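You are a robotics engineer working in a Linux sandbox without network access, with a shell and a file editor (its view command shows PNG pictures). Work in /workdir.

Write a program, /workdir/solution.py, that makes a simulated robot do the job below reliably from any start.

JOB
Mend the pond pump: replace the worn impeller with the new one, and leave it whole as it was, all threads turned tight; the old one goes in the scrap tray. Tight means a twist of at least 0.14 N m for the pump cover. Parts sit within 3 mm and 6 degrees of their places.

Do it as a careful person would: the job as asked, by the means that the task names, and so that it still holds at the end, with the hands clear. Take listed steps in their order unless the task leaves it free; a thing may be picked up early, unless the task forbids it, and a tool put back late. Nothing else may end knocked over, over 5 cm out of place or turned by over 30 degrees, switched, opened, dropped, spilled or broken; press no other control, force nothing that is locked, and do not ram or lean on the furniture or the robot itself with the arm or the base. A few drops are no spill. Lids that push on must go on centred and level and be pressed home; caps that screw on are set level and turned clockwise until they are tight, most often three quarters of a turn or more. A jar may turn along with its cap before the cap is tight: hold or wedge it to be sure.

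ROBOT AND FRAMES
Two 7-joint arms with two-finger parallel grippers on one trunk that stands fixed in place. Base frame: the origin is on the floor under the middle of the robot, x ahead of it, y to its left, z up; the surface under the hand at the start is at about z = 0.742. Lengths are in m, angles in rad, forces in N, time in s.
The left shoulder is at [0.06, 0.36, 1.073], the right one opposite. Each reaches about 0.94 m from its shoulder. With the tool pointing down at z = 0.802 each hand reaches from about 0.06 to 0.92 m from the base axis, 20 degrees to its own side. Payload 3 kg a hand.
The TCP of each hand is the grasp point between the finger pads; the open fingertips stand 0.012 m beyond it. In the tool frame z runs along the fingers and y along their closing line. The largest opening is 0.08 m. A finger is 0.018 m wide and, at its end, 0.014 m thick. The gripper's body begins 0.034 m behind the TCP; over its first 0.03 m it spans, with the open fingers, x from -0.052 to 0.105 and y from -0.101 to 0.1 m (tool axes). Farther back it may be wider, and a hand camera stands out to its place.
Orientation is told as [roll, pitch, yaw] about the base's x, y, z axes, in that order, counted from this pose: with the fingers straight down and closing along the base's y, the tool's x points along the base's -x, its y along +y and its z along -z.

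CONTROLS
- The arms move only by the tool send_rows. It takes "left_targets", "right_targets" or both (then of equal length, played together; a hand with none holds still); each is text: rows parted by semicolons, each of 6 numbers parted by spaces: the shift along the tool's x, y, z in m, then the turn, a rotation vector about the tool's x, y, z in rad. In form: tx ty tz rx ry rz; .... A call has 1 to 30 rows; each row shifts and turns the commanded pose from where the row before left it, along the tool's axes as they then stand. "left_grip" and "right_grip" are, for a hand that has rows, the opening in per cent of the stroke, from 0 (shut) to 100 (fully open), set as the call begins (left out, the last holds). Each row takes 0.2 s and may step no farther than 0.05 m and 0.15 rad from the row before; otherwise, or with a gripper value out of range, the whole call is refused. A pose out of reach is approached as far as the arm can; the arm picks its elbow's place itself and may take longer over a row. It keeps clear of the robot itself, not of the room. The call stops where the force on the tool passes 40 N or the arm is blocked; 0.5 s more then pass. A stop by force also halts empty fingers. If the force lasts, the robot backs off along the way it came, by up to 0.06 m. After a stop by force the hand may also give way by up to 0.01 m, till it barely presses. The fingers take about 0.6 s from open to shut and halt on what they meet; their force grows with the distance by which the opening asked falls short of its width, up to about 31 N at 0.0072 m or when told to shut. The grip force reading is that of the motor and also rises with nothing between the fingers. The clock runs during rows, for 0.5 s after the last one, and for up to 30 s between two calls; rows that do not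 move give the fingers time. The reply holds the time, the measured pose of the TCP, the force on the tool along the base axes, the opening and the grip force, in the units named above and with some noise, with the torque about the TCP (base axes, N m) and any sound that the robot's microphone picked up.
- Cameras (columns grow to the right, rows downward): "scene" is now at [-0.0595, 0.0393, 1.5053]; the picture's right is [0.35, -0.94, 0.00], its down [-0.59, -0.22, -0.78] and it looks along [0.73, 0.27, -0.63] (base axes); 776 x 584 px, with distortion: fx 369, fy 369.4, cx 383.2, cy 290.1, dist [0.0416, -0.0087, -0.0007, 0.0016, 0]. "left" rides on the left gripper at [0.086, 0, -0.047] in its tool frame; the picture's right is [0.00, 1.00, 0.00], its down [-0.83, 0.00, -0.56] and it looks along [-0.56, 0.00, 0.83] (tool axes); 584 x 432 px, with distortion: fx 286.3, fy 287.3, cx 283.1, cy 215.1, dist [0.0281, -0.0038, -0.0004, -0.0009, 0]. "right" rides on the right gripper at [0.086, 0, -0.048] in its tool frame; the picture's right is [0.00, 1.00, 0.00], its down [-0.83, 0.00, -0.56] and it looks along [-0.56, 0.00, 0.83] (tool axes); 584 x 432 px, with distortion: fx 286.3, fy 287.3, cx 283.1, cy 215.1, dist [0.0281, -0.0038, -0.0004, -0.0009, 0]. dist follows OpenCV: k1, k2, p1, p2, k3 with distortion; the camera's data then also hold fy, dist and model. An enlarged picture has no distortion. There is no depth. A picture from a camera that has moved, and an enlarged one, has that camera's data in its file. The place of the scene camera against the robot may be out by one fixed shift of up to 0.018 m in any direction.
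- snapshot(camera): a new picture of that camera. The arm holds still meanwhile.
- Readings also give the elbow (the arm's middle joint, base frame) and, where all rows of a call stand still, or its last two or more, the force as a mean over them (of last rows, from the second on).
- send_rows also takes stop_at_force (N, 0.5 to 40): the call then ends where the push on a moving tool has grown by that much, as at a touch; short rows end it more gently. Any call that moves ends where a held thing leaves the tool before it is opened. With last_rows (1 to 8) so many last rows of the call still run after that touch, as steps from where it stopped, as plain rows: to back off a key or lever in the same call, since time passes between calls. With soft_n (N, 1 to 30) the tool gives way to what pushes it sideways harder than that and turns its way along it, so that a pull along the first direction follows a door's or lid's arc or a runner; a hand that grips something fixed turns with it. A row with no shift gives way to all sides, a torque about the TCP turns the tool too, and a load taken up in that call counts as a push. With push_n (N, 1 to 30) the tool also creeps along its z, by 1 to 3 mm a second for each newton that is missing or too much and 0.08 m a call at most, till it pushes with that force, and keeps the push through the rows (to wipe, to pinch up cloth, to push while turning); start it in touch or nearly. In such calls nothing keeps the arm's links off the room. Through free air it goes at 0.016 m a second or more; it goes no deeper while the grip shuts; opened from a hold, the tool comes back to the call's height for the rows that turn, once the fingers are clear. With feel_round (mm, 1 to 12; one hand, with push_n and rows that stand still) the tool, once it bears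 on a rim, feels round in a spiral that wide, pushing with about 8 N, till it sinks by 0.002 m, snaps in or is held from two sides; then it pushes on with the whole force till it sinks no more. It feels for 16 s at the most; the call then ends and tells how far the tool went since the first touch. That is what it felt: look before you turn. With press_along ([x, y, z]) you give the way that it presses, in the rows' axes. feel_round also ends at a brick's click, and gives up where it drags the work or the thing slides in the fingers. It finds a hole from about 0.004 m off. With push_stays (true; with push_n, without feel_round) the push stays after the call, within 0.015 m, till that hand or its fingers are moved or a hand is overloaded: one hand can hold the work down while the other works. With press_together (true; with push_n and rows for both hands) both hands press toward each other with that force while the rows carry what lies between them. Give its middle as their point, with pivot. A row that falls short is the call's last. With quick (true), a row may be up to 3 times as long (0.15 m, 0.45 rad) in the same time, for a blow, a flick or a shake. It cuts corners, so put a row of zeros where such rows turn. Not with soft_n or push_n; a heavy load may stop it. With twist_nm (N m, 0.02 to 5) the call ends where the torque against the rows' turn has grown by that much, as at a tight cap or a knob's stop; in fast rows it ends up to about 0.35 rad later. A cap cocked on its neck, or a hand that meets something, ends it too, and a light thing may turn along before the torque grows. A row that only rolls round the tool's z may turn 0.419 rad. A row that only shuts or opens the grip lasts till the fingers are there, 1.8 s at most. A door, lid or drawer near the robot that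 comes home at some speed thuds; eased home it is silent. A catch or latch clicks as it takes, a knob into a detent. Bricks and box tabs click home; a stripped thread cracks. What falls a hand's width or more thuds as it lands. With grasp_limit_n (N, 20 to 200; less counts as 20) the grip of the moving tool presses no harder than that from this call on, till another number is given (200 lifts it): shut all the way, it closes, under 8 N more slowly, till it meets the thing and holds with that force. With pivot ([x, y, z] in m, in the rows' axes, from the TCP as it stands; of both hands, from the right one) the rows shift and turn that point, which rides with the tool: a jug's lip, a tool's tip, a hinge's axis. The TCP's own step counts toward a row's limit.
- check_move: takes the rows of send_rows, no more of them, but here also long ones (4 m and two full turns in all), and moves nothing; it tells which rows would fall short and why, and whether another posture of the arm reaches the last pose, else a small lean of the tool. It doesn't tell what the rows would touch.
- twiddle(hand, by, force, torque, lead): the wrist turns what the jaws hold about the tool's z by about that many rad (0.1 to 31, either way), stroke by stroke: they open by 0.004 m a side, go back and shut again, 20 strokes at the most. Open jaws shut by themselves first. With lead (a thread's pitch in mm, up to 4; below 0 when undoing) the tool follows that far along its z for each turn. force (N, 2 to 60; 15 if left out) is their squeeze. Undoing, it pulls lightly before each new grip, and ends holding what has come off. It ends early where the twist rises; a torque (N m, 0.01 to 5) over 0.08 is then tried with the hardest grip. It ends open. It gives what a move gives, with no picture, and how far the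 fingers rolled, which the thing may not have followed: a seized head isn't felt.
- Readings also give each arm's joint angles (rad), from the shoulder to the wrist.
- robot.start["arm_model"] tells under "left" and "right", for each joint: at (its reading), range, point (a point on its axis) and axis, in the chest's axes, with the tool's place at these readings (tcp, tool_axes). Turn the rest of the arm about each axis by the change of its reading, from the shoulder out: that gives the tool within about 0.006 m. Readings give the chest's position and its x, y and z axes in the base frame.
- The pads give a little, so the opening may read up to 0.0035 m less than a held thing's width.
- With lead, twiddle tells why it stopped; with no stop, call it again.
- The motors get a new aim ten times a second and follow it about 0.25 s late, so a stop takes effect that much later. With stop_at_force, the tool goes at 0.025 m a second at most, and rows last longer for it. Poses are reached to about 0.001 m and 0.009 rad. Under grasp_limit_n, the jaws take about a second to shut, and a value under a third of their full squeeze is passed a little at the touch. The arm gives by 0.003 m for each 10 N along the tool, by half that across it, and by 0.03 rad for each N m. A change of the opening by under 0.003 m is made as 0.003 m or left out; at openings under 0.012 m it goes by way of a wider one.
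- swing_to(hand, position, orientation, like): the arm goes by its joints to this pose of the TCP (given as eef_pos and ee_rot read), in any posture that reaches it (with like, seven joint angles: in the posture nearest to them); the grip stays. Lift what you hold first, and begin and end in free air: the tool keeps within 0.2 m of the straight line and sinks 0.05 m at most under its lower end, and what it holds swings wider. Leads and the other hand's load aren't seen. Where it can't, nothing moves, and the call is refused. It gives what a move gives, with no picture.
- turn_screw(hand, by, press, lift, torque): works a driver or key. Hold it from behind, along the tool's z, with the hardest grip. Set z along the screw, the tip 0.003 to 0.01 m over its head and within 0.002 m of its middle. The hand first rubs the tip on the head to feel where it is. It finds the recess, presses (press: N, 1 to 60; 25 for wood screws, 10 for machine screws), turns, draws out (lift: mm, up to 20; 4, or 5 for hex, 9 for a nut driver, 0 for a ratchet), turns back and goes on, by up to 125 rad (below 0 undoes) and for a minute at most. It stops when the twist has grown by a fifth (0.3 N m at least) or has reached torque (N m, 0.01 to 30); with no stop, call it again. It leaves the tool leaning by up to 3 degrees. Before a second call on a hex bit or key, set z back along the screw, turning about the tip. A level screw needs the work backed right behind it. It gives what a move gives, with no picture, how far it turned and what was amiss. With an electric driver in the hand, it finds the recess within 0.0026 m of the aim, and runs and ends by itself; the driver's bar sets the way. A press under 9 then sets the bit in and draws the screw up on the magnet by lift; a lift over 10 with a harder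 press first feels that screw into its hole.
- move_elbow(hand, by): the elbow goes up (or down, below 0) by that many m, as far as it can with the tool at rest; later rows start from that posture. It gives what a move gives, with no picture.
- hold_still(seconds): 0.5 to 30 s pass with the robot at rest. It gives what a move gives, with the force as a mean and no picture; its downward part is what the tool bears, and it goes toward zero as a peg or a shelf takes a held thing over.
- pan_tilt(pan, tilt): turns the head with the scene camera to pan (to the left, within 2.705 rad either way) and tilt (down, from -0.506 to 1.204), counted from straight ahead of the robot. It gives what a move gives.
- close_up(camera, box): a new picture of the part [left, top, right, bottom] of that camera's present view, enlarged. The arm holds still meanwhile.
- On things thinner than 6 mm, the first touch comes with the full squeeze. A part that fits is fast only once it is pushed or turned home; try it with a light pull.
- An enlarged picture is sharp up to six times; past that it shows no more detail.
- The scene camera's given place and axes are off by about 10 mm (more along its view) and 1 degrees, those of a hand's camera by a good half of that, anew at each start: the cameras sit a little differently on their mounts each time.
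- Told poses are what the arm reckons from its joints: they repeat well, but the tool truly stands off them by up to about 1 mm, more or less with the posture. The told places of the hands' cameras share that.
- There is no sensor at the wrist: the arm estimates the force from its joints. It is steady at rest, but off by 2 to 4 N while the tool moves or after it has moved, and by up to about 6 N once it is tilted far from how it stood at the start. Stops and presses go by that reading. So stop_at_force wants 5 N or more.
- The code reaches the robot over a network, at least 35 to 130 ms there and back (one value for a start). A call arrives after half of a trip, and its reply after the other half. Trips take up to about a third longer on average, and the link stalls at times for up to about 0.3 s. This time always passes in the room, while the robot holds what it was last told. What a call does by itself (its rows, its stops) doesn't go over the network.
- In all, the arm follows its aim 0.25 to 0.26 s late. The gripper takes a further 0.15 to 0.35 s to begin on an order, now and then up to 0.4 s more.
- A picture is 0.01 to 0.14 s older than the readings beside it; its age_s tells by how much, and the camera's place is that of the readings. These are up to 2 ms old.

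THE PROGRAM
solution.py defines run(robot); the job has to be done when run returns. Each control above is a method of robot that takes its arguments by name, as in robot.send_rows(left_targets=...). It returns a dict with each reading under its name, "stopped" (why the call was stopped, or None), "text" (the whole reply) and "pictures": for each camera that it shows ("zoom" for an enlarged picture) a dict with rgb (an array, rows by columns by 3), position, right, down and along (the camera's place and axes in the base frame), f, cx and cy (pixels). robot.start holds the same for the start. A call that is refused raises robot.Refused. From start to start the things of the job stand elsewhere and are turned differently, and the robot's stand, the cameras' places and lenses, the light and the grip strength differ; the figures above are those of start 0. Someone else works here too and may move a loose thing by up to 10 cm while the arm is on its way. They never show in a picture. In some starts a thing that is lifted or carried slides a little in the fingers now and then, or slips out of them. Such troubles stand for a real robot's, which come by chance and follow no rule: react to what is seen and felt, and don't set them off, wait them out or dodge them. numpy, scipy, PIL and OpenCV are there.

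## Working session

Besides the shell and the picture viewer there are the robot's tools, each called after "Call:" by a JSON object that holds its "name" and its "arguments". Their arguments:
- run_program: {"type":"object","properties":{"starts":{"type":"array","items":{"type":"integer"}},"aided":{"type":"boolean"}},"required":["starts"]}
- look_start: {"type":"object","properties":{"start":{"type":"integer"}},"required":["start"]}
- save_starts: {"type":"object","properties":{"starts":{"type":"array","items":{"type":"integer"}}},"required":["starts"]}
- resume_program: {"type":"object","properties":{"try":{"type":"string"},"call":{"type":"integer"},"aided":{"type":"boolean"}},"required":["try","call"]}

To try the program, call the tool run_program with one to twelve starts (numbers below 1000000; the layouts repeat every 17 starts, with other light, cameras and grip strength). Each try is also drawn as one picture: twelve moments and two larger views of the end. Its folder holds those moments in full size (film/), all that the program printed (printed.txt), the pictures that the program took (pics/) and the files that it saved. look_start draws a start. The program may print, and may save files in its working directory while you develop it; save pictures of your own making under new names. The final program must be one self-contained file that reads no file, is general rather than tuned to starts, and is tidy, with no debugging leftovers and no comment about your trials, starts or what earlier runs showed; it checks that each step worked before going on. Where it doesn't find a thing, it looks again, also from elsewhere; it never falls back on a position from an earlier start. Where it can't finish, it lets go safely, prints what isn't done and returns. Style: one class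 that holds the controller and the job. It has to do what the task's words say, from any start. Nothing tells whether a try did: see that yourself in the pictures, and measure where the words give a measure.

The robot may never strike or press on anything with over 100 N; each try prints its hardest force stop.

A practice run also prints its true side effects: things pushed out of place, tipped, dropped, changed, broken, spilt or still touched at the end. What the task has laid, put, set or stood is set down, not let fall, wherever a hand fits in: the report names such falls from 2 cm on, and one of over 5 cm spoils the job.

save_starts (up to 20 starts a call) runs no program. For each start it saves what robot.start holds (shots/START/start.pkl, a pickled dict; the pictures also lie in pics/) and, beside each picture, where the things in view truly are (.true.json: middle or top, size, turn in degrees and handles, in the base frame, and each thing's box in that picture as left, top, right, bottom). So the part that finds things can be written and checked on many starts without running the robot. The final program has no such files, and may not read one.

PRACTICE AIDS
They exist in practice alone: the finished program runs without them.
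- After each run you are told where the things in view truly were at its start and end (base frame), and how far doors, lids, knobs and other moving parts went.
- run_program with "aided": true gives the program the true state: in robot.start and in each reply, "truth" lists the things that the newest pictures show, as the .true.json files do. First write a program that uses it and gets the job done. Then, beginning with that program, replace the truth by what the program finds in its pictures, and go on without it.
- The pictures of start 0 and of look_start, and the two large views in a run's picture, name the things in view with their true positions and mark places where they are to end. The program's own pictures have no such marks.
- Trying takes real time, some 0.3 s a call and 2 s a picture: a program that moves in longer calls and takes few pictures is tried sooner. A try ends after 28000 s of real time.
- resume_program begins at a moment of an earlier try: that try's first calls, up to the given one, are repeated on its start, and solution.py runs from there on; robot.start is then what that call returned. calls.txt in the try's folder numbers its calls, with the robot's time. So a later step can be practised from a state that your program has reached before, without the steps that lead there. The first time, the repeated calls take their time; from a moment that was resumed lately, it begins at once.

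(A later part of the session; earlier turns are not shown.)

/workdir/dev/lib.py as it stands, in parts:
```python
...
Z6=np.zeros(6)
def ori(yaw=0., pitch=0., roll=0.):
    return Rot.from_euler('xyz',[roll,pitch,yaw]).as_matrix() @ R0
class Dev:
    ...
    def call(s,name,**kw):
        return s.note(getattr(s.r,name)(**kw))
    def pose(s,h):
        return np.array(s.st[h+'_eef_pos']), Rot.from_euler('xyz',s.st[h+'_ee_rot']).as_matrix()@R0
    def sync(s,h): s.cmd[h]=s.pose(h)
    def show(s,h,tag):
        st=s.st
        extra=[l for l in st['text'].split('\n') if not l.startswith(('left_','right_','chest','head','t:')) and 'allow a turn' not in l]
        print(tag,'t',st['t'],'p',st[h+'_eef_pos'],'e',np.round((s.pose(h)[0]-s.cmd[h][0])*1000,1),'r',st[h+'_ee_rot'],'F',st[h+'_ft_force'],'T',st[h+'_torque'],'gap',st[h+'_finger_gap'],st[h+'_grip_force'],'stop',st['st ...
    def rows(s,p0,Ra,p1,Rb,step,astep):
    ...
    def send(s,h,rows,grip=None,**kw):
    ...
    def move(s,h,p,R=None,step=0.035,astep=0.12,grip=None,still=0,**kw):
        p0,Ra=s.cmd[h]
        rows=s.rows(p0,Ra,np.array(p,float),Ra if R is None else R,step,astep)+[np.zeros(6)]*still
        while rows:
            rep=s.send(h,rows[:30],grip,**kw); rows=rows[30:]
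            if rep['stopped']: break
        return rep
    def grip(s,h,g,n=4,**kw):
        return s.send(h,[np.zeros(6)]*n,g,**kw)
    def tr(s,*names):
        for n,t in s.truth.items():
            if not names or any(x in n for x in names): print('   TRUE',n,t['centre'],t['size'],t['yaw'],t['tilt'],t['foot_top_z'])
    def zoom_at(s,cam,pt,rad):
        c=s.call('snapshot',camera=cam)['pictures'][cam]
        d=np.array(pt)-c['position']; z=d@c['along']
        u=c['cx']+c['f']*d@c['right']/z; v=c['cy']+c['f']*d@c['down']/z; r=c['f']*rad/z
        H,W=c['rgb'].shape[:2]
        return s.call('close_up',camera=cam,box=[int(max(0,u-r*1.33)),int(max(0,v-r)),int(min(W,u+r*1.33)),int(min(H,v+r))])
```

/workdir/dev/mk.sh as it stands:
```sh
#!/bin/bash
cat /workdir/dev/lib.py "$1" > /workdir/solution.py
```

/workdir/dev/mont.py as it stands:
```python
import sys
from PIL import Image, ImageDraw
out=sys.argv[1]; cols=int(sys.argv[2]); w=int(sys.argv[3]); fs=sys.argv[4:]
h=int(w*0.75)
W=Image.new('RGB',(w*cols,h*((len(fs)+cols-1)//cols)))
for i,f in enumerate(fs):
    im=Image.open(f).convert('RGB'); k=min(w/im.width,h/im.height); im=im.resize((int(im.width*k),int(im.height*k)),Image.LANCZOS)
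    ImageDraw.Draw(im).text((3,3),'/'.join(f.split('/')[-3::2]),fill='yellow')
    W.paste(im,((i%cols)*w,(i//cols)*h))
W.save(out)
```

```bash
cd /workdir; R=$(ls -d runs/* | tail -1); echo $R; cat $R/printed.txt | grep -v '^left' | cut -c1-250; tail -3 $R/calls.txt
```

```text
runs/007_start2
hover t 48.5 p [0.4801, 0.0598, 0.7705] e [ 0.1 -0.2  0.5] r [0.0, 0.002, -0.001] F [0.6, 0.6, 1.5] T [-0.1, 0.07, -0.27] gap 0.0466 22.8 stop None []
touch t 50.4 p [0.4803, 0.0601, 0.7633] e [0. 0. 0.] r [-0.007, -0.002, 0.0] F [0.2, 1.1, 1.1] T [-0.05, 0.01, -0.16] gap 0.0466 22.8 stop stopped in row 7 (right hand): the force on the tool changed by as much as was asked; the commanded pose now li
open t 52.1 p [0.4804, 0.0599, 0.7638] e [ 0.1 -0.2  0.5] r [0.0, -0.002, 0.0] F [1.6, 1.0, 0.9] T [-0.18, 0.11, -0.08] gap 0.0636 0.0 stop None []
up t 53.9 p [0.48, 0.0583, 0.9294] e [ 0.  -1.7 -0.6] r [0.014, 0.003, 0.0] F [0.9, -0.3, -0.7] T [0.01, 0.1, 0.09] gap 0.0636 0.0 stop None []
over t 57.2 p [0.6701, -0.0519, 0.9283] e [ 0.1 -1.9 -1.7] r [0.003, 0.012, -1.499] F [0.4, -0.4, 0.5] T [0.08, -0.03, -0.13] gap 0.0636 0.1 stop None []
t: 57.2
right_eef_pos: [0.6701, -0.0519, 0.9283]
right_ee_rot: [0.003, 0.012, -1.499]
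right_ft_force: [0.4, -0.4, 0.5]
right_torque: [0.08, -0.03, -0.13]
right_finger_gap: 0.0636
right_grip_force: 0.1
right_joint angles: [0.532, 0.557, -0.077, 1.655, 0.063, 0.925, 1.927]
right_elbow: [0.2668, -0.245, 1.2979]
right joints allow a turn about the tool's z of: [0.175, -6.109]
chest position: [-0.0, -0.0002, 1.0729]
chest axes: [[1.0, 0.0, 0.0], [0.0, 1.0, 0.0], [0.0, 0.0, 1.0]]
head pan, tilt: [0.045, 0.78]
at cover t 59.6 p [0.67, -0.0512, 0.8402] e [-0.  -1.2 -1.8] r [0.003, 0.012, -1.498] F [1.4, -0.1, 1.1] T [0.2, 0.29, 0.04] gap 0.0636 0.1 stop None []
grip t 61.4 p [0.6702, -0.0512, 0.8403] e [ 0.2 -1.2 -1.7] r [0.002, 0.012, -1.498] F [1.4, 0.1, 0.7] T [0.13, 0.28, -0.01] gap 0.0473 34.2 stop None []
still t 62.7 p [0.6702, -0.0512, 0.8403] e [ 0.2 -1.2 -1.7] r [0.002, 0.012, -1.498] F [1.3, -0.1, 0.7] T [0.13, 0.26, -0.01] gap 0.0473 34.1 stop None []
turn t 64.2 p [0.6702, -0.0512, 0.8403] e [ 0.2 -1.2 -1.7] r [0.002, 0.012, -1.484] F [1.7, 0.4, 0.8] T [0.08, 0.23, -0.39] gap 0.0473 33.8 stop None []
turn t 65.8 p [0.6702, -0.0512, 0.8403] e [ 0.2 -1.2 -1.7] r [0.002, 0.012, -1.466] F [1.1, 0.7, 0.6] T [0.01, 0.12, -0.42] gap 0.0473 34.1 stop None []
turn t 67.3 p [0.6702, -0.0512, 0.8403] e [ 0.2 -1.2 -1.7] r [0.002, 0.012, -1.449] F [0.8, 0.6, 0.5] T [0.1, 0.0, -0.44] gap 0.0473 33.5 stop None []
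turn t 68.9 p [0.6702, -0.0512, 0.8403] e [ 0.2 -1.2 -1.7] r [0.002, 0.012, -1.429] F [1.4, 0.7, -0.9] T [-0.06, 0.31, -0.24] gap 0.0473 33.7 stop None []
turn t 70.5 p [0.6703, -0.0512, 0.8403] e [ 0.3 -1.2 -1.7] r [0.002, 0.01, -1.409] F [1.2, 0.2, -0.4] T [0.06, 0.08, -0.32] gap 0.0473 33.4 stop None []
turn t 72.0 p [0.6703, -0.0512, 0.8403] e [ 0.3 -1.2 -1.7] r [0.002, 0.01, -1.386] F [2.5, -0.2, -0.3] T [0.08, 0.3, -0.37] gap 0.0473 34.2 stop None []
   TRUE pump cover [0.67, -0.05, 0.847] [0.048, 0.048, 0.047] -84.0 0 [0.823, 0.87]
turn t 74.2 p [0.6708, -0.0511, 0.8405] e [ 0.8 -1.1 -1.5] r [0.002, 0.01, -0.88] F [3.5, 1.7, 0.4] T [0.06, 0.03, -0.13] gap 0.0473 34.6 stop None []
   TRUE pump cover [0.67, -0.05, 0.847] [0.048, 0.048, 0.047] -55.0 0 [0.823, 0.87]
turn t 76.4 p [0.6711, -0.0506, 0.8406] e [ 1.1 -0.6 -1.4] r [0.002, 0.006, -0.382] F [5.0, -0.1, 0.4] T [-0.09, 0.06, 0.04] gap 0.0473 34.3 stop None []
   TRUE pump cover [0.67, -0.05, 0.847] [0.048, 0.048, 0.047] -27.0 0 [0.823, 0.87]
turn t 78.6 p [0.6712, -0.0502, 0.841] e [ 1.2 -0.2 -1. ] r [0.005, 0.002, 0.124] F [7.4, 3.1, -0.4] T [-0.2, 0.46, 0.1] gap 0.0473 34.2 stop None []
   TRUE pump cover [0.67, -0.05, 0.847] [0.048, 0.048, 0.047] 2.0 0 [0.824, 0.871]
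turn t 80.8 p [0.671, -0.0497, 0.8411] e [ 1.   0.3 -0.9] r [0.004, -0.004, 0.623] F [7.0, 2.8, 0.6] T [-0.02, 0.22, -0.14] gap 0.0473 34.0 stop None []
   TRUE pump cover [0.67, -0.05, 0.847] [0.048, 0.048, 0.047] 31.0 0 [0.824, 0.871]
turn t 83.0 p [0.6708, -0.049, 0.841] e [ 0.8  1.  -1. ] r [0.003, -0.007, 1.124] F [7.3, 5.9, 0.8] T [0.21, 0.13, -0.31] gap 0.0473 33.7 stop None []
   TRUE pump cover [0.67, -0.05, 0.847] [0.048, 0.048, 0.047] 60.0 0 [0.824, 0.871]
turn t 85.2 p [0.6703, -0.0491, 0.8411] e [ 0.3  0.9 -0.9] r [0.002, -0.009, 1.625] F [2.2, 2.9, 1.6] T [0.08, -0.08, -0.24] gap 0.0473 34.0 stop None []
   TRUE pump cover [0.67, -0.05, 0.848] [0.048, 0.048, 0.047] 88.0 0 [0.824, 0.871]
turn t 87.4 p [0.6698, -0.0492, 0.8413] e [-0.2  0.8 -0.7] r [0.0, -0.009, 2.124] F [-0.4, 1.8, 1.9] T [0.03, 0.26, -0.23] gap 0.0473 34.1 stop None []
   TRUE pump cover [0.67, -0.05, 0.848] [0.048, 0.048, 0.047] 117.0 0 [0.824, 0.871]
turn t 89.6 p [0.6691, -0.0495, 0.8414] e [-0.9  0.5 -0.6] r [-0.002, -0.003, 2.625] F [-1.8, 0.0, 4.5] T [0.01, 0.44, -0.04] gap 0.0473 33.9 stop None []
   TRUE pump cover [0.67, -0.05, 0.848] [0.048, 0.048, 0.047] 146.0 0 [0.824, 0.871]
turn t 91.8 p [0.6692, -0.0504, 0.8416] e [-0.8 -0.4 -0.4] r [-0.005, -0.004, 3.121] F [-2.6, 1.6, 2.9] T [-0.16, 0.2, -0.26] gap 0.0473 33.8 stop None []
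   TRUE pump cover [0.67, -0.05, 0.848] [0.048, 0.048, 0.047] 174.0 0 [0.825, 0.872]
turn t 94.0 p [0.6693, -0.0509, 0.8417] e [-0.7 -0.9 -0.3] r [-0.007, 0.0, -2.665] F [-4.0, 1.5, 4.4] T [-0.28, 0.11, -0.16] gap 0.0473 33.6 stop None []
   TRUE pump cover [0.67, -0.05, 0.848] [0.048, 0.048, 0.047] -158.0 0 [0.825, 0.872]
taken
65 91.8 s snapshot
66 94.0 s send_rows
67 94.0 s snapshot
```

```bash
cd /workdir; cat > dev/e4.py <<'EOF'
def run(robot):
    d=Dev(robot); h='right'
    x,y=0.67,-0.05
    d.grip(h,75)
    for yaw in (2.0,0.8): d.move(h,[x,y,0.843],ori(yaw=yaw),astep=0.14)
    d.move(h,[x,y,0.843],ori(yaw=0),still=2); d.show(h,'back')
    d.sync(h); d.move(h,[x,y,0.843],ori(yaw=0),still=2); d.show(h,'back')
    for i in range(6):
        rep=d.call('twiddle',hand=h,by=-3.14,force=25,lead=-2.0); d.show(h,'tw'); d.sync(h)
        d.call('snapshot',camera=h); d.tr('cover')
        if d.st[h+'_finger_gap']<0.05: break
    p,R=d.pose(h)
    d.move(h,p+[0,0,0.06],step=0.004,still=2); d.show(h,'up')
    d.zoom_at('scene',[x,y,0.86],0.07); d.tr()
    d.zoom_at(h,[x,y,0.84],0.05)
EOF
dev/mk.sh dev/e4.py
```

```text
(no output)
```

Call:
{"name": "resume_program", "arguments": {"try": "007_start2", "call": 67, "aided": true}}

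```text
start 2: the program ran to its end; ended at 139 s after 14 calls; force stops 0; side effects: pp cover is still touched; picture: runs/008_start2/film.png
truly, at the start (base frame, m): new impeller middle [0.562, -0.165, 0.769], turned 164.0 degrees; filter ring middle [0.67, -0.05, 0.862], turned -90.0 degrees; pump cover middle [0.67, -0.05, 0.847], turned -90.0 degrees; strainer cage middle [0.67, -0.05, 0.851], turned -90.0 degrees; scrap tray top [0.739, 0.189, 0.746], turned -54.0 degrees; spares holder middle [0.674, -0.206, 0.76], turned -87.0 degrees; scrap tray middle [0.739, 0.189, 0.757], turned -54.0 degrees
truly, at the end (base frame, m): new impeller middle [0.562, -0.165, 0.769], turned 164.0 degrees; filter ring middle [0.48, 0.06, 0.754], turned -90.0 degrees; pump cover middle [0.67, -0.05, 0.915], turned -157.0 degrees; strainer cage middle [0.48, -0.05, 0.77], turned -89.0 degrees; worn impeller middle [0.67, -0.05, 0.818], turned -90.0 degrees; scrap tray top [0.739, 0.189, 0.746], turned -54.0 degrees; spares holder middle [0.674, -0.206, 0.76], turned -87.0 degrees; scrap tray middle [0.739, 0.189, 0.757], turned -54.0 degrees; pond pump leaflet middle [0.995, -0.12, 0.875], turned -93.0 degrees
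back t 103.9 p [0.6712, -0.05, 0.8415] e [ 1.2 -0.  -1.5] r [0.005, -0.002, 0.002] F [0.7, -0.3, 0.0] T [0.22, 0.06, -0.13] gap 0.0603 0.0 stop None []
back t 105.0 p [0.6701, -0.0501, 0.8428] e [ 0.1 -0.1 -0.2] r [0.0, -0.002, -0.003] F [0.7, 0.2, -0.1] T [0.12, 0.17, -0.1] gap 0.0603 0.1 stop None []
tw t 116.1 p [0.6703, -0.0504, 0.8438] e [ 0.3 -0.4  0.8] r [0.0, 0.0, 3.136] F [0.8, -0.7, -1.2] T [-0.08, 0.18, -0.39] gap 0.0714 0.0 stop None ['fingers rolled: -3.142', 'strokes: 2']
   TRUE pump cover [0.67, -0.05, 0.849] [0.048, 0.048, 0.047] 22.0 0 [0.826, 0.873]
tw t 135.1 p [0.67, -0.0508, 0.8499] e [-0.3 -0.4  6.1] r [0.0, 0.0, -3.142] F [0.9, -0.6, -1.5] T [-0.17, -0.12, -0.23] gap 0.0477 20.8 stop it has come off its thread and is still held ['fingers rolled: -3.142', 'strokes: 2', 'stopped: it has come off its thread and is still held']
   TRUE pump cover [0.67, -0.051, 0.855] [0.048, 0.048, 0.047] -157.0 0 [0.831, 0.878]
up t 139.1 p [0.6696, -0.0502, 0.9101] e [-0.4  0.6  0.2] r [0.0, 0.002, -3.142] F [1.0, -0.2, -1.2] T [-0.04, -0.05, -0.18] gap 0.0477 34.2 stop None []
   TRUE new impeller [0.562, -0.165, 0.769] [0.031, 0.031, 0.053] 164.0 0 [0.742, 0.795]
   TRUE filter ring [0.48, 0.06, 0.754] [0.047, 0.047, 0.024] -90.0 0 [0.742, 0.766]
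   TRUE pump cover [0.67, -0.05, 0.915] [0.048, 0.048, 0.047] -157.0 0 [0.892, 0.939]
   TRUE strainer cage [0.48, -0.05, 0.77] [0.056, 0.056, 0.056] -89.0 0 [0.742, 0.798]
   TRUE spares holder [0.674, -0.206, 0.76] [0.124, 0.064, 0.036] -87.0 0 [0.742, 0.778]
   TRUE scrap tray [0.739, 0.189, 0.757] [0.15, 0.11, 0.03] -54.0 0 [0.742, 0.772]
   TRUE pond pump leaflet [0.995, -0.12, 0.875] [0.42, 0.193, 0.265] -93.0 0 [0.742, 1.007]
   TRUE worn impeller [0.67, -0.05, 0.818] [0.031, 0.031, 0.053] -90.0 0 [0.791, 0.844]
```

```bash
cd /workdir; R=$(ls -d runs/* | tail -1); echo $R; cat $R/printed.txt | grep -v '^left' | cut -c1-450; tail -3 $R/calls.txt;python3 dev/mont.py /tmp/m.png 2 700 $(ls $R/pics/*zoom.png | tail -2)
```

```text
runs/008_start2
back t 103.9 p [0.6712, -0.05, 0.8415] e [ 1.2 -0.  -1.5] r [0.005, -0.002, 0.002] F [0.7, -0.3, 0.0] T [0.22, 0.06, -0.13] gap 0.0603 0.0 stop None []
back t 105.0 p [0.6701, -0.0501, 0.8428] e [ 0.1 -0.1 -0.2] r [0.0, -0.002, -0.003] F [0.7, 0.2, -0.1] T [0.12, 0.17, -0.1] gap 0.0603 0.1 stop None []
tw t 116.1 p [0.6703, -0.0504, 0.8438] e [ 0.3 -0.4  0.8] r [0.0, 0.0, 3.136] F [0.8, -0.7, -1.2] T [-0.08, 0.18, -0.39] gap 0.0714 0.0 stop None ['fingers rolled: -3.142', 'strokes: 2']
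   TRUE pump cover [0.67, -0.05, 0.849] [0.048, 0.048, 0.047] 22.0 0 [0.826, 0.873]
tw t 135.1 p [0.67, -0.0508, 0.8499] e [-0.3 -0.4  6.1] r [0.0, 0.0, -3.142] F [0.9, -0.6, -1.5] T [-0.17, -0.12, -0.23] gap 0.0477 20.8 stop it has come off its thread and is still held ['fingers rolled: -3.142', 'strokes: 2', 'stopped: it has come off its thread and is still held']
   TRUE pump cover [0.67, -0.051, 0.855] [0.048, 0.048, 0.047] -157.0 0 [0.831, 0.878]
up t 139.1 p [0.6696, -0.0502, 0.9101] e [-0.4  0.6  0.2] r [0.0, 0.002, -3.142] F [1.0, -0.2, -1.2] T [-0.04, -0.05, -0.18] gap 0.0477 34.2 stop None []
   TRUE new impeller [0.562, -0.165, 0.769] [0.031, 0.031, 0.053] 164.0 0 [0.742, 0.795]
   TRUE filter ring [0.48, 0.06, 0.754] [0.047, 0.047, 0.024] -90.0 0 [0.742, 0.766]
   TRUE pump cover [0.67, -0.05, 0.915] [0.048, 0.048, 0.047] -157.0 0 [0.892, 0.939]
   TRUE strainer cage [0.48, -0.05, 0.77] [0.056, 0.056, 0.056] -89.0 0 [0.742, 0.798]
   TRUE spares holder [0.674, -0.206, 0.76] [0.124, 0.064, 0.036] -87.0 0 [0.742, 0.778]
   TRUE scrap tray [0.739, 0.189, 0.757] [0.15, 0.11, 0.03] -54.0 0 [0.742, 0.772]
   TRUE pond pump leaflet [0.995, -0.12, 0.875] [0.42, 0.193, 0.265] -93.0 0 [0.742, 1.007]
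   TRUE worn impeller [0.67, -0.05, 0.818] [0.031, 0.031, 0.053] -90.0 0 [0.791, 0.844]
79 139.2 s close_up
80 139.2 s snapshot
81 139.3 s close_up
```

View /tmp/m.png

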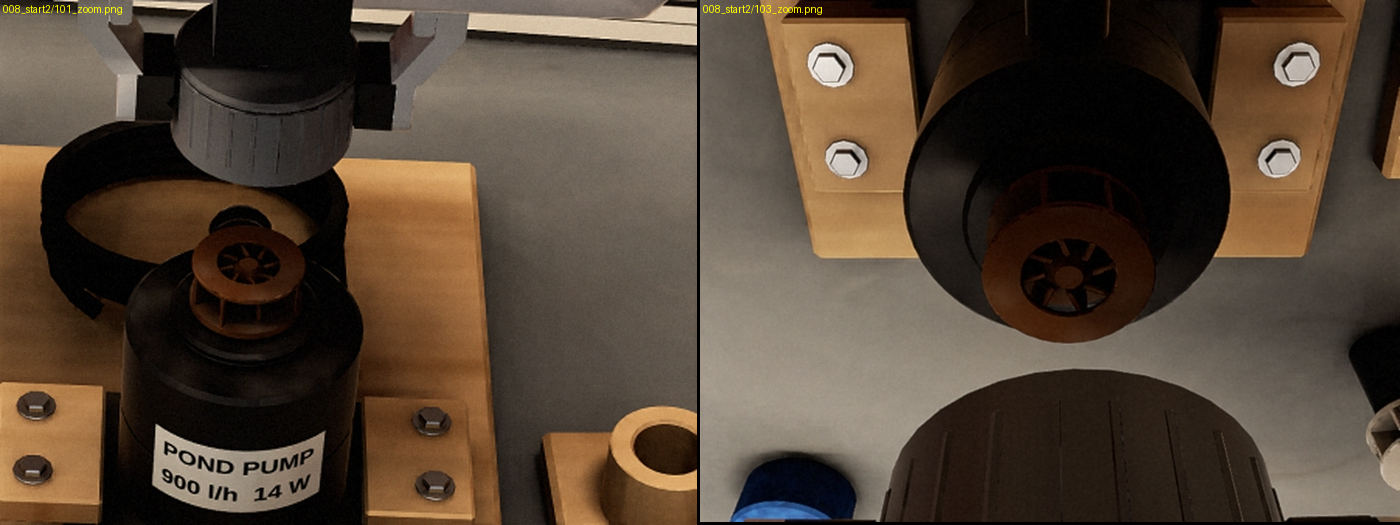

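```bash
cd /workdir; ls runs dev; cat > dev/e5.py <<'EOF'
def go(d,h,p,R=None,**kw):
    d.move(h,p,R,still=2,**kw)
    for i in range(2):
        tp,tR=np.array(p,float),d.cmd[h][1] if R is None else R
        mp,mR=d.pose(h)
        if np.linalg.norm(mp-tp)<0.0004 and Rot.from_matrix(mR.T@tR).magnitude()<0.005: break
        d.sync(h); d.move(h,tp,tR,still=2)
    d.cmd[h]=(tp,tR)
def run(robot):
    d=Dev(robot); h='right'
    x,y=0.67,-0.05
    d.move(h,[x,y,0.93],ori(yaw=2.0),astep=0.14)
    d.move(h,[0.40,-0.25,0.93],ori(),astep=0.14)
    go(d,h,[0.40,-0.25,0.775],ori(),step=0.02); d.show(h,'hover')
    d.move(h,[0.40,-0.25,0.75],step=0.002,stop_at_force=6); d.show(h,'touch')
    d.grip(h,80); d.show(h,'open')
    d.move(h,[0.40,-0.25,0.93],ori())
    go(d,h,[x,y,0.90],ori(),grip=60); d.show(h,'over')
    d.zoom_at(h,[x,y,0.83],0.04)
    go(d,h,[x,y,0.842],ori(),step=0.015); d.show(h,'at imp')
    d.grip(h,0,grasp_limit_n=20); d.show(h,'grip')
    d.zoom_at(h,[x,y,0.83],0.04)
    for i in range(8):
        d.send(h,[[0,0,-0.001,0,0,0]]*2+[Z6]*3); d.show(h,'pull')
    d.move(h,[x,y,0.92],step=0.005,still=3); d.show(h,'imp up')
    d.zoom_at('scene',[x,y,0.86],0.07); d.tr('imp','cover')
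    d.zoom_at(h,[x,y,0.84],0.06)
    d.move(h,[x+0.05,y,0.92],still=1)
    d.zoom_at(h,[x,y,0.82],0.04)
EOF
dev/mk.sh dev/e5.py
```

```text
dev:
e1.py
e2.py
e3.py
e4.py
lib.py
mk.sh
mont.py

runs:
002_start0
003_start0
004_start2
006_start2
007_start2
008_start2
```

Call:
{"name": "resume_program", "arguments": {"try": "008_start2", "call": 81, "aided": true}}

```text
start 2: the program ran to its end; ended at 185 s after 35 calls; force stops 0; side effects: pp worn is still touched; picture: runs/009_start2/film.png
truly, at the start (base frame, m): new impeller middle [0.562, -0.165, 0.769], turned 164.0 degrees; filter ring middle [0.67, -0.05, 0.862], turned -90.0 degrees; pump cover middle [0.67, -0.05, 0.847], turned -90.0 degrees; strainer cage middle [0.67, -0.05, 0.851], turned -90.0 degrees; scrap tray top [0.739, 0.189, 0.746], turned -54.0 degrees; spares holder middle [0.674, -0.206, 0.76], turned -87.0 degrees; scrap tray middle [0.739, 0.189, 0.757], turned -54.0 degrees
truly, at the end (base frame, m): new impeller middle [0.562, -0.165, 0.769], turned 164.0 degrees; filter ring middle [0.48, 0.06, 0.754], turned -90.0 degrees; pump cover middle [0.4, -0.25, 0.765], turned 22.0 degrees; strainer cage middle [0.48, -0.05, 0.77], turned -89.0 degrees; worn impeller middle [0.72, -0.05, 0.896], turned -90.0 degrees; scrap tray top [0.739, 0.189, 0.746], turned -54.0 degrees; spares holder middle [0.674, -0.206, 0.76], turned -87.0 degrees; pond pump leaflet middle [0.995, -0.12, 0.875], turned -93.0 degrees; scrap tray middle [0.739, 0.189, 0.757], turned -54.0 degrees
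ed by as much as was asked; the commanded pose now lies on the row's line, as far along as the tool got ["stopped in row 10 (right hand): the force on the tool changed by as much as was asked; the commanded pose now lies on the row's line, as far along as the tool got"]
open t 154.2 p [0.4001, -0.2498, 0.7603] e [0.1 0.  0. ] r [-0.003, -0.002, -0.002] F [-0.2, 0.0, 0.7] T [0.14, 0.11, -0.19] gap 0.0636 0.1 stop None []
over t 161.0 p [0.6702, -0.0507, 0.8993] e [ 0.2 -0.7 -0.7] r [0.004, 0.002, 0.004] F [0.7, 0.4, 0.3] T [0.05, 0.21, -0.09] gap 0.0477 0.1 stop None []
at imp t 165.1 p [0.67, -0.0504, 0.842] e [ 0.  -0.4  0. ] r [0.0, -0.003, 0.0] F [0.5, 0.1, -0.4] T [0.1, 0.0, -0.15] gap 0.0477 0.1 stop None []
grip t 167.3 p [0.67, -0.0504, 0.8419] e [ 0.  -0.4 -0.1] r [0.0, -0.003, 0.0] F [0.6, 0.2, -0.5] T [0.07, 0.01, -0.15] gap 0.0302 19.0 stop None []
pull t 168.9 p [0.6699, -0.0504, 0.8439] e [-0.1 -0.4 -0.1] r [0.0, -0.003, 0.0] F [1.8, -0.5, -0.7] T [0.14, 0.2, -0.11] gap 0.0302 19.4 stop None []
pull t 170.5 p [0.6698, -0.0504, 0.8459] e [-0.2 -0.4 -0.1] r [0.0, -0.003, 0.0] F [2.5, -0.6, -1.3] T [-0.05, 0.19, -0.21] gap 0.0302 19.1 stop None []
pull t 172.0 p [0.6698, -0.0505, 0.8481] e [-0.2 -0.5  0.1] r [0.0, -0.003, 0.0] F [0.6, -0.4, -1.4] T [-0.06, -0.01, -0.31] gap 0.0302 19.1 stop None []
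pull t 173.6 p [0.6697, -0.0505, 0.8498] e [-0.3 -0.5 -0.2] r [0.0, -0.003, 0.0] F [0.6, 0.2, -2.2] T [-0.02, -0.16, -0.31] gap 0.0302 18.9 stop None []
pull t 175.1 p [0.6698, -0.0506, 0.8518] e [-0.2 -0.6 -0.2] r [0.0, -0.003, 0.0] F [1.4, 0.2, -1.4] T [0.07, 0.12, -0.22] gap 0.0302 19.2 stop None []
pull t 176.7 p [0.6704, -0.0504, 0.8536] e [ 0.4 -0.4 -0.4] r [0.0, -0.003, 0.0] F [0.6, 0.4, -0.9] T [-0.01, -0.03, -0.19] gap 0.0302 19.8 stop None []
pull t 178.2 p [0.6705, -0.0502, 0.8559] e [ 0.5 -0.2 -0.1] r [0.0, -0.003, 0.0] F [1.1, 0.2, -1.5] T [-0.02, 0.18, -0.17] gap 0.0302 19.5 stop None []
pull t 179.8 p [0.6704, -0.0499, 0.8576] e [ 0.4  0.1 -0.4] r [0.0, -0.003, 0.0] F [1.0, 0.3, -0.9] T [-0.02, 0.18, -0.2] gap 0.0302 19.2 stop None []
imp up t 183.5 p [0.6702, -0.05, 0.9201] e [0.2 0.  0.1] r [0.0, -0.003, 0.0] F [1.2, -0.6, -1.6] T [-0.05, 0.01, -0.18] gap 0.0302 19.4 stop None []
   TRUE new impeller [0.562, -0.165, 0.769] [0.031, 0.031, 0.053] 164.0 0 [0.742, 0.795]
   TRUE pump cover [0.4, -0.25, 0.765] [0.048, 0.048, 0.047] 22.0 0 [0.742, 0.789]
   TRUE worn impeller [0.67, -0.05, 0.896] [0.031, 0.031, 0.053] -90.0 0 [0.869, 0.922]
```

```bash
cd /workdir; R=$(ls -d runs/* | tail -1); echo $R; cat $R/printed.txt | grep -v '^left' | cut -c1-220; tail -3 $R/calls.txt;python3 dev/mont.py /tmp/m.png 3 520 $(ls $R/pics/*zoom.png | tail -5)
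```

```text
runs/009_start2
hover t 150.1 p [0.4002, -0.2497, 0.7752] e [0.2 0.3 0.2] r [-0.003, -0.002, -0.002] F [1.8, -1.1, -0.6] T [0.22, -0.1, -0.06] gap 0.0477 34.0 stop None []
touch t 152.6 p [0.4, -0.2498, 0.7603] e [0. 0. 0.] r [-0.002, -0.002, -0.002] F [-0.3, -0.2, 0.4] T [0.16, 0.11, -0.2] gap 0.0477 34.2 stop stopped in row 10 (right hand): the force on the tool changed by as much as was
open t 154.2 p [0.4001, -0.2498, 0.7603] e [0.1 0.  0. ] r [-0.003, -0.002, -0.002] F [-0.2, 0.0, 0.7] T [0.14, 0.11, -0.19] gap 0.0636 0.1 stop None []
over t 161.0 p [0.6702, -0.0507, 0.8993] e [ 0.2 -0.7 -0.7] r [0.004, 0.002, 0.004] F [0.7, 0.4, 0.3] T [0.05, 0.21, -0.09] gap 0.0477 0.1 stop None []
at imp t 165.1 p [0.67, -0.0504, 0.842] e [ 0.  -0.4  0. ] r [0.0, -0.003, 0.0] F [0.5, 0.1, -0.4] T [0.1, 0.0, -0.15] gap 0.0477 0.1 stop None []
grip t 167.3 p [0.67, -0.0504, 0.8419] e [ 0.  -0.4 -0.1] r [0.0, -0.003, 0.0] F [0.6, 0.2, -0.5] T [0.07, 0.01, -0.15] gap 0.0302 19.0 stop None []
pull t 168.9 p [0.6699, -0.0504, 0.8439] e [-0.1 -0.4 -0.1] r [0.0, -0.003, 0.0] F [1.8, -0.5, -0.7] T [0.14, 0.2, -0.11] gap 0.0302 19.4 stop None []
pull t 170.5 p [0.6698, -0.0504, 0.8459] e [-0.2 -0.4 -0.1] r [0.0, -0.003, 0.0] F [2.5, -0.6, -1.3] T [-0.05, 0.19, -0.21] gap 0.0302 19.1 stop None []
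pull t 172.0 p [0.6698, -0.0505, 0.8481] e [-0.2 -0.5  0.1] r [0.0, -0.003, 0.0] F [0.6, -0.4, -1.4] T [-0.06, -0.01, -0.31] gap 0.0302 19.1 stop None []
pull t 173.6 p [0.6697, -0.0505, 0.8498] e [-0.3 -0.5 -0.2] r [0.0, -0.003, 0.0] F [0.6, 0.2, -2.2] T [-0.02, -0.16, -0.31] gap 0.0302 18.9 stop None []
pull t 175.1 p [0.6698, -0.0506, 0.8518] e [-0.2 -0.6 -0.2] r [0.0, -0.003, 0.0] F [1.4, 0.2, -1.4] T [0.07, 0.12, -0.22] gap 0.0302 19.2 stop None []
pull t 176.7 p [0.6704, -0.0504, 0.8536] e [ 0.4 -0.4 -0.4] r [0.0, -0.003, 0.0] F [0.6, 0.4, -0.9] T [-0.01, -0.03, -0.19] gap 0.0302 19.8 stop None []
pull t 178.2 p [0.6705, -0.0502, 0.8559] e [ 0.5 -0.2 -0.1] r [0.0, -0.003, 0.0] F [1.1, 0.2, -1.5] T [-0.02, 0.18, -0.17] gap 0.0302 19.5 stop None []
pull t 179.8 p [0.6704, -0.0499, 0.8576] e [ 0.4  0.1 -0.4] r [0.0, -0.003, 0.0] F [1.0, 0.3, -0.9] T [-0.02, 0.18, -0.2] gap 0.0302 19.2 stop None []
imp up t 183.5 p [0.6702, -0.05, 0.9201] e [0.2 0.  0.1] r [0.0, -0.003, 0.0] F [1.2, -0.6, -1.6] T [-0.05, 0.01, -0.18] gap 0.0302 19.4 stop None []
   TRUE new impeller [0.562, -0.165, 0.769] [0.031, 0.031, 0.053] 164.0 0 [0.742, 0.795]
   TRUE pump cover [0.4, -0.25, 0.765] [0.048, 0.048, 0.047] 22.0 0 [0.742, 0.789]
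   TRUE worn impeller [0.67, -0.05, 0.896] [0.031, 0.031, 0.053] -90.0 0 [0.869, 0.922]
114 184.9 s send_rows
115 184.9 s snapshot
116 184.9 s close_up
```

View /tmp/m.png

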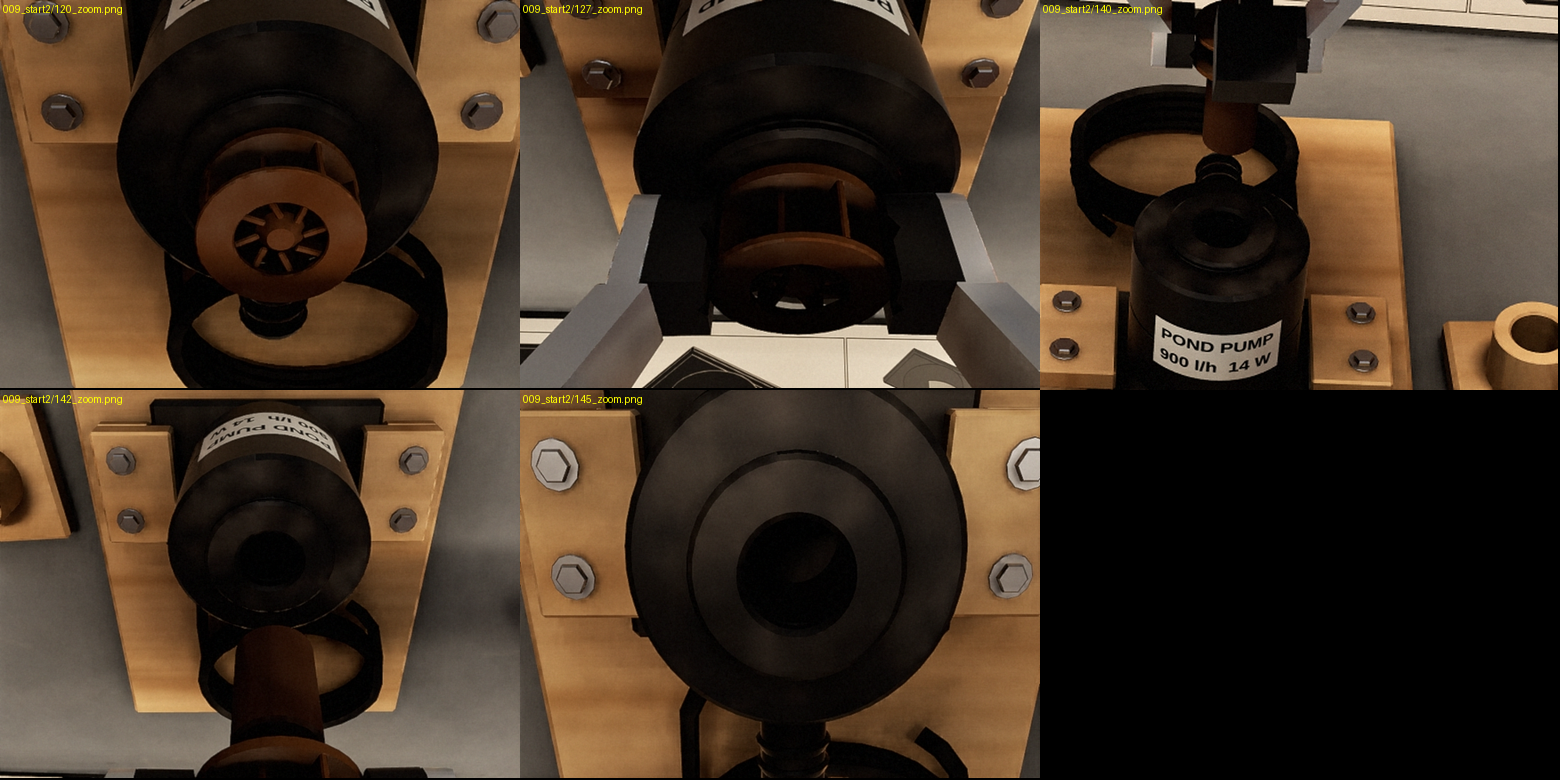

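```bash
cd /workdir; sed -n '1,8p' dev/e5.py >> dev/lib.py; sed -i "s/'stop',st\['stopped'\],extra)/'stop',(st['stopped'] or '')[:70],[e for e in extra if not e.startswith('stopped')])/" dev/lib.py; cat > dev/e6.py <<'EOF'
def run(robot):
    d=Dev(robot); h='right'
    x,y=0.67,-0.05
    # tolerance with the worn one
    for off in (0.001,0.002,0.003,0.004,0.005):
        go(d,h,[x+off,y,0.888],ori(),step=0.02)
        d.move(h,[x+off,y,0.862],step=0.003,stop_at_force=6); d.grip(h,None,3); d.show(h,'off %g'%off)
        if off in(0.003,0.005): d.call('snapshot',camera=h); d.tr('worn')
        d.move(h,d.cmd[h][0]*[1,1,0]+[0,0,0.888],step=0.01)
    d.move(h,[0.40,-0.10,0.93]); go(d,h,[0.38,-0.12,0.803],ori(yaw=1.57),step=0.025); d.show(h,'hover')
    d.move(h,[0.38,-0.12,0.785],step=0.002,stop_at_force=6); d.show(h,'touch')
    d.grip(h,60); d.move(h,[0.38,-0.12,0.90])
    go(d,h,[0.562,-0.165,0.86],ori()); d.zoom_at(h,[0.562,-0.165,0.78],0.04); d.tr('imp')
    go(d,h,[0.562,-0.165,0.791],ori(),step=0.015); d.grip(h,0); d.show(h,'new')
    d.move(h,[0.562,-0.165,0.90],step=0.015); d.zoom_at(h,[0.562,-0.165,0.88],0.04); d.tr('imp')
    go(d,h,[x,y,0.888],ori(),step=0.02)
    d.move(h,[x,y,0.835],step=0.003,stop_at_force=6); d.grip(h,None,3); d.show(h,'in')
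    d.grip(h,60); d.move(h,[x,y,0.91],step=0.02); d.zoom_at(h,[x,y,0.83],0.04); d.tr('imp')
    d.move(h,[0.40,-0.25,0.91],grip=85); go(d,h,[0.40,-0.25,0.80],ori()); d.zoom_at(h,[0.40,-0.25,0.77],0.04)
    go(d,h,[0.40,-0.25,0.761],ori(),step=0.015); d.grip(h,0); d.show(h,'cover')
    d.move(h,[0.40,-0.25,0.90],step=0.02); d.move(h,[x,y,0.90]); go(d,h,[x,y,0.875],ori())
    d.zoom_at(h,[x,y,0.86],0.05); d.tr('imp','cover')
    for off in (0.001,0.002,0.003,0.0):
        go(d,h,[x+off,y,0.857],ori(),step=0.01)
        d.move(h,[x+off,y,0.835],step=0.002,stop_at_force=6); d.grip(h,None,3); d.show(h,'off %g'%off)
        d.call('snapshot',camera=h); d.tr('cover')
        if off: d.move(h,d.cmd[h][0]*[1,1,0]+[0,0,0.857],step=0.005)
EOF
dev/mk.sh dev/e6.py
```

```text
(no output)
```

Call:
{"name": "resume_program", "arguments": {"try": "009_start2", "call": 116, "aided": true}}

```text
start 2: the program ran to its end; ended at 311 s after 99 calls; force stops 0; side effects: pp cover is still touched; picture: runs/010_start2/film.png
truly, at the start (base frame, m): new impeller middle [0.562, -0.165, 0.769], turned 164.0 degrees; filter ring middle [0.67, -0.05, 0.862], turned -90.0 degrees; pump cover middle [0.67, -0.05, 0.847], turned -90.0 degrees; strainer cage middle [0.67, -0.05, 0.851], turned -90.0 degrees; scrap tray top [0.739, 0.189, 0.746], turned -54.0 degrees; spares holder middle [0.674, -0.206, 0.76], turned -87.0 degrees; scrap tray middle [0.739, 0.189, 0.757], turned -54.0 degrees
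truly, at the end (base frame, m): new impeller middle [0.67, -0.051, 0.818], turned 164.0 degrees; filter ring middle [0.48, 0.06, 0.754], turned -90.0 degrees; pump cover middle [0.67, -0.05, 0.85], turned 38.0 degrees; strainer cage middle [0.48, -0.05, 0.77], turned -89.0 degrees; worn impeller middle [0.38, -0.121, 0.769], turned 0.0 degrees; scrap tray top [0.739, 0.189, 0.746], turned -54.0 degrees; spares holder middle [0.674, -0.206, 0.76], turned -87.0 degrees; scrap tray middle [0.739, 0.189, 0.757], turned -54.0 degrees; pond pump leaflet middle [0.995, -0.12, 0.875], turned -93.0 degrees
3801, -0.1198, 0.8033] e [0.1 0.2 0.3] r [0.004, -0.002, 1.567] F [1.3, 0.6, 0.7] T [-0.07, 0.09, -0.02] gap 0.0302 18.9 stop  []
touch t 230.2 p [0.3804, -0.1199, 0.7929] e [0. 0. 0.] r [0.004, -0.002, 1.567] F [0.9, -0.3, 2.6] T [0.04, -0.06, -0.12] gap 0.0302 18.8 stop stopped in row 8 (right hand): the force on the tool changed by as muc []
   TRUE new impeller [0.562, -0.165, 0.769] [0.031, 0.031, 0.053] 164.0 0 [0.742, 0.795]
   TRUE worn impeller [0.38, -0.121, 0.769] [0.031, 0.031, 0.053] 0.0 0 [0.742, 0.795]
new t 242.6 p [0.562, -0.1648, 0.791] e [0.  0.2 0. ] r [0.003, -0.003, -0.002] F [2.0, -0.5, 1.6] T [0.06, 0.18, 0.2] gap 0.03 18.5 stop  []
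   TRUE new impeller [0.561, -0.165, 0.878] [0.031, 0.031, 0.053] 164.0 0 [0.851, 0.904]
   TRUE worn impeller [0.38, -0.121, 0.769] [0.031, 0.031, 0.053] 0.0 0 [0.742, 0.795]
in t 255.2 p [0.6709, -0.0502, 0.8408] e [ 0.1 -0.1  0. ] r [-0.005, 0.004, -0.002] F [0.9, -0.1, 1.1] T [0.24, 0.37, -0.12] gap 0.03 18.9 stop  []
   TRUE new impeller [0.67, -0.051, 0.818] [0.031, 0.031, 0.053] 164.0 0 [0.791, 0.844]
   TRUE worn impeller [0.38, -0.121, 0.769] [0.031, 0.031, 0.053] 0.0 0 [0.742, 0.795]
cover t 271.5 p [0.4001, -0.2501, 0.761] e [ 0.1 -0.1  0. ] r [0.002, 0.005, -0.002] F [0.7, 1.2, -0.1] T [-0.24, -0.07, -0.04] gap 0.047 20.5 stop  []
   TRUE new impeller [0.67, -0.051, 0.818] [0.031, 0.031, 0.053] 164.0 0 [0.791, 0.844]
   TRUE pump cover [0.669, -0.05, 0.88] [0.048, 0.048, 0.047] 22.0 0 [0.856, 0.903]
   TRUE worn impeller [0.38, -0.121, 0.769] [0.031, 0.031, 0.053] 0.0 0 [0.742, 0.795]
off 0.001 t 286.8 p [0.671, -0.0503, 0.8452] e [0. 0. 0.] r [-0.002, -0.002, 0.005] F [1.6, -0.3, 2.3] T [0.02, 0.07, -0.1] gap 0.047 20.5 stop  []
   TRUE pump cover [0.67, -0.05, 0.85] [0.048, 0.048, 0.047] 22.0 0 [0.826, 0.873]
off 0.002 t 294.6 p [0.6711, -0.0502, 0.8455] e [0.1 0.1 0. ] r [-0.002, 0.002, -0.002] F [-1.7, -1.8, 1.7] T [-0.01, 0.07, -0.15] gap 0.047 21.1 stop  []
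   TRUE pump cover [0.67, -0.05, 0.85] [0.048, 0.048, 0.047] 24.0 0 [0.826, 0.873]
off 0.003 t 302.6 p [0.6727, -0.0499, 0.8464] e [0. 0. 0.] r [0.0, 0.0, -0.004] F [1.0, 0.0, 1.7] T [-0.05, 0.15, -0.13] gap 0.0466 19.9 stop  []
   TRUE pump cover [0.671, -0.05, 0.85] [0.048, 0.048, 0.047] 31.0 3 [0.826, 0.875]
off 0 t 310.7 p [0.6705, -0.0503, 0.845] e [0. 0. 0.] r [0.002, 0.0, -0.004] F [1.7, 0.3, -1.0] T [0.05, 0.05, -0.01] gap 0.0468 19.4 stop  []
   TRUE pump cover [0.67, -0.05, 0.85] [0.048, 0.048, 0.047] 38.0 0 [0.826, 0.873]
```

```bash
cd /workdir; R=$(ls -d runs/* | tail -1); echo $R; cat $R/printed.txt | grep -v '^left' | cut -c1-260; tail -3 $R/calls.txt;python3 dev/mont.py /tmp/m.png 3 520 $(ls $R/pics/*zoom.png | tail -5)
```

```text
runs/010_start2
off 0.001 t 191.8 p [0.671, -0.0498, 0.8756] e [ 0.   0.  -0.1] r [0.0, 0.002, 0.0] F [0.5, 0.2, -1.4] T [-0.03, 0.12, -0.16] gap 0.0302 19.1 stop  []
off 0.002 t 199.2 p [0.6714, -0.0503, 0.8753] e [ 0.   0.  -0.1] r [0.0, 0.001, 0.0] F [1.3, -0.4, -0.3] T [0.12, 0.05, -0.06] gap 0.0302 18.9 stop  []
off 0.003 t 204.1 p [0.673, -0.05, 0.8768] e [ 0.1 -0.1  0.1] r [0.0, 0.003, 0.0] F [1.2, 0.1, 1.6] T [0.06, 0.17, 0.05] gap 0.0302 18.6 stop  []
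   TRUE worn impeller [0.673, -0.05, 0.853] [0.031, 0.031, 0.053] -90.0 1 [0.826, 0.88]
off 0.004 t 211.4 p [0.6741, -0.0496, 0.8777] e [0.1 0.  0. ] r [-0.003, -0.005, 0.0] F [1.7, -0.4, 2.2] T [0.06, 0.1, -0.07] gap 0.0302 19.0 stop  []
off 0.005 t 218.6 p [0.6745, -0.0502, 0.8781] e [0.1 0.  0.1] r [-0.004, -0.005, -0.002] F [1.7, 0.0, 1.9] T [0.03, 0.15, -0.21] gap 0.0302 18.6 stop  []
   TRUE worn impeller [0.674, -0.05, 0.854] [0.031, 0.031, 0.053] -90.0 1 [0.827, 0.881]
hover t 228.1 p [0.3801, -0.1198, 0.8033] e [0.1 0.2 0.3] r [0.004, -0.002, 1.567] F [1.3, 0.6, 0.7] T [-0.07, 0.09, -0.02] gap 0.0302 18.9 stop  []
touch t 230.2 p [0.3804, -0.1199, 0.7929] e [0. 0. 0.] r [0.004, -0.002, 1.567] F [0.9, -0.3, 2.6] T [0.04, -0.06, -0.12] gap 0.0302 18.8 stop stopped in row 8 (right hand): the force on the tool changed by as muc []
   TRUE new impeller [0.562, -0.165, 0.769] [0.031, 0.031, 0.053] 164.0 0 [0.742, 0.795]
   TRUE worn impeller [0.38, -0.121, 0.769] [0.031, 0.031, 0.053] 0.0 0 [0.742, 0.795]
new t 242.6 p [0.562, -0.1648, 0.791] e [0.  0.2 0. ] r [0.003, -0.003, -0.002] F [2.0, -0.5, 1.6] T [0.06, 0.18, 0.2] gap 0.03 18.5 stop  []
   TRUE new impeller [0.561, -0.165, 0.878] [0.031, 0.031, 0.053] 164.0 0 [0.851, 0.904]
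   TRUE worn impeller [0.38, -0.121, 0.769] [0.031, 0.031, 0.053] 0.0 0 [0.742, 0.795]
in t 255.2 p [0.6709, -0.0502, 0.8408] e [ 0.1 -0.1  0. ] r [-0.005, 0.004, -0.002] F [0.9, -0.1, 1.1] T [0.24, 0.37, -0.12] gap 0.03 18.9 stop  []
   TRUE new impeller [0.67, -0.051, 0.818] [0.031, 0.031, 0.053] 164.0 0 [0.791, 0.844]
   TRUE worn impeller [0.38, -0.121, 0.769] [0.031, 0.031, 0.053] 0.0 0 [0.742, 0.795]
cover t 271.5 p [0.4001, -0.2501, 0.761] e [ 0.1 -0.1  0. ] r [0.002, 0.005, -0.002] F [0.7, 1.2, -0.1] T [-0.24, -0.07, -0.04] gap 0.047 20.5 stop  []
   TRUE new impeller [0.67, -0.051, 0.818] [0.031, 0.031, 0.053] 164.0 0 [0.791, 0.844]
   TRUE pump cover [0.669, -0.05, 0.88] [0.048, 0.048, 0.047] 22.0 0 [0.856, 0.903]
   TRUE worn impeller [0.38, -0.121, 0.769] [0.031, 0.031, 0.053] 0.0 0 [0.742, 0.795]
off 0.001 t 286.8 p [0.671, -0.0503, 0.8452] e [0. 0. 0.] r [-0.002, -0.002, 0.005] F [1.6, -0.3, 2.3] T [0.02, 0.07, -0.1] gap 0.047 20.5 stop  []
   TRUE pump cover [0.67, -0.05, 0.85] [0.048, 0.048, 0.047] 22.0 0 [0.826, 0.873]
off 0.002 t 294.6 p [0.6711, -0.0502, 0.8455] e [0.1 0.1 0. ] r [-0.002, 0.002, -0.002] F [-1.7, -1.8, 1.7] T [-0.01, 0.07, -0.15] gap 0.047 21.1 stop  []
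   TRUE pump cover [0.67, -0.05, 0.85] [0.048, 0.048, 0.047] 24.0 0 [0.826, 0.873]
off 0.003 t 302.6 p [0.6727, -0.0499, 0.8464] e [0. 0. 0.] r [0.0, 0.0, -0.004] F [1.0, 0.0, 1.7] T [-0.05, 0.15, -0.13] gap 0.0466 19.9 stop  []
   TRUE pump cover [0.671, -0.05, 0.85] [0.048, 0.048, 0.047] 31.0 3 [0.826, 0.875]
off 0 t 310.7 p [0.6705, -0.0503, 0.845] e [0. 0. 0.] r [0.002, 0.0, -0.004] F [1.7, 0.3, -1.0] T [0.05, 0.05, -0.01] gap 0.0468 19.4 stop  []
   TRUE pump cover [0.67, -0.05, 0.85] [0.048, 0.048, 0.047] 38.0 0 [0.826, 0.873]
213 309.5 s send_rows
214 310.7 s send_rows
215 310.7 s snapshot
```

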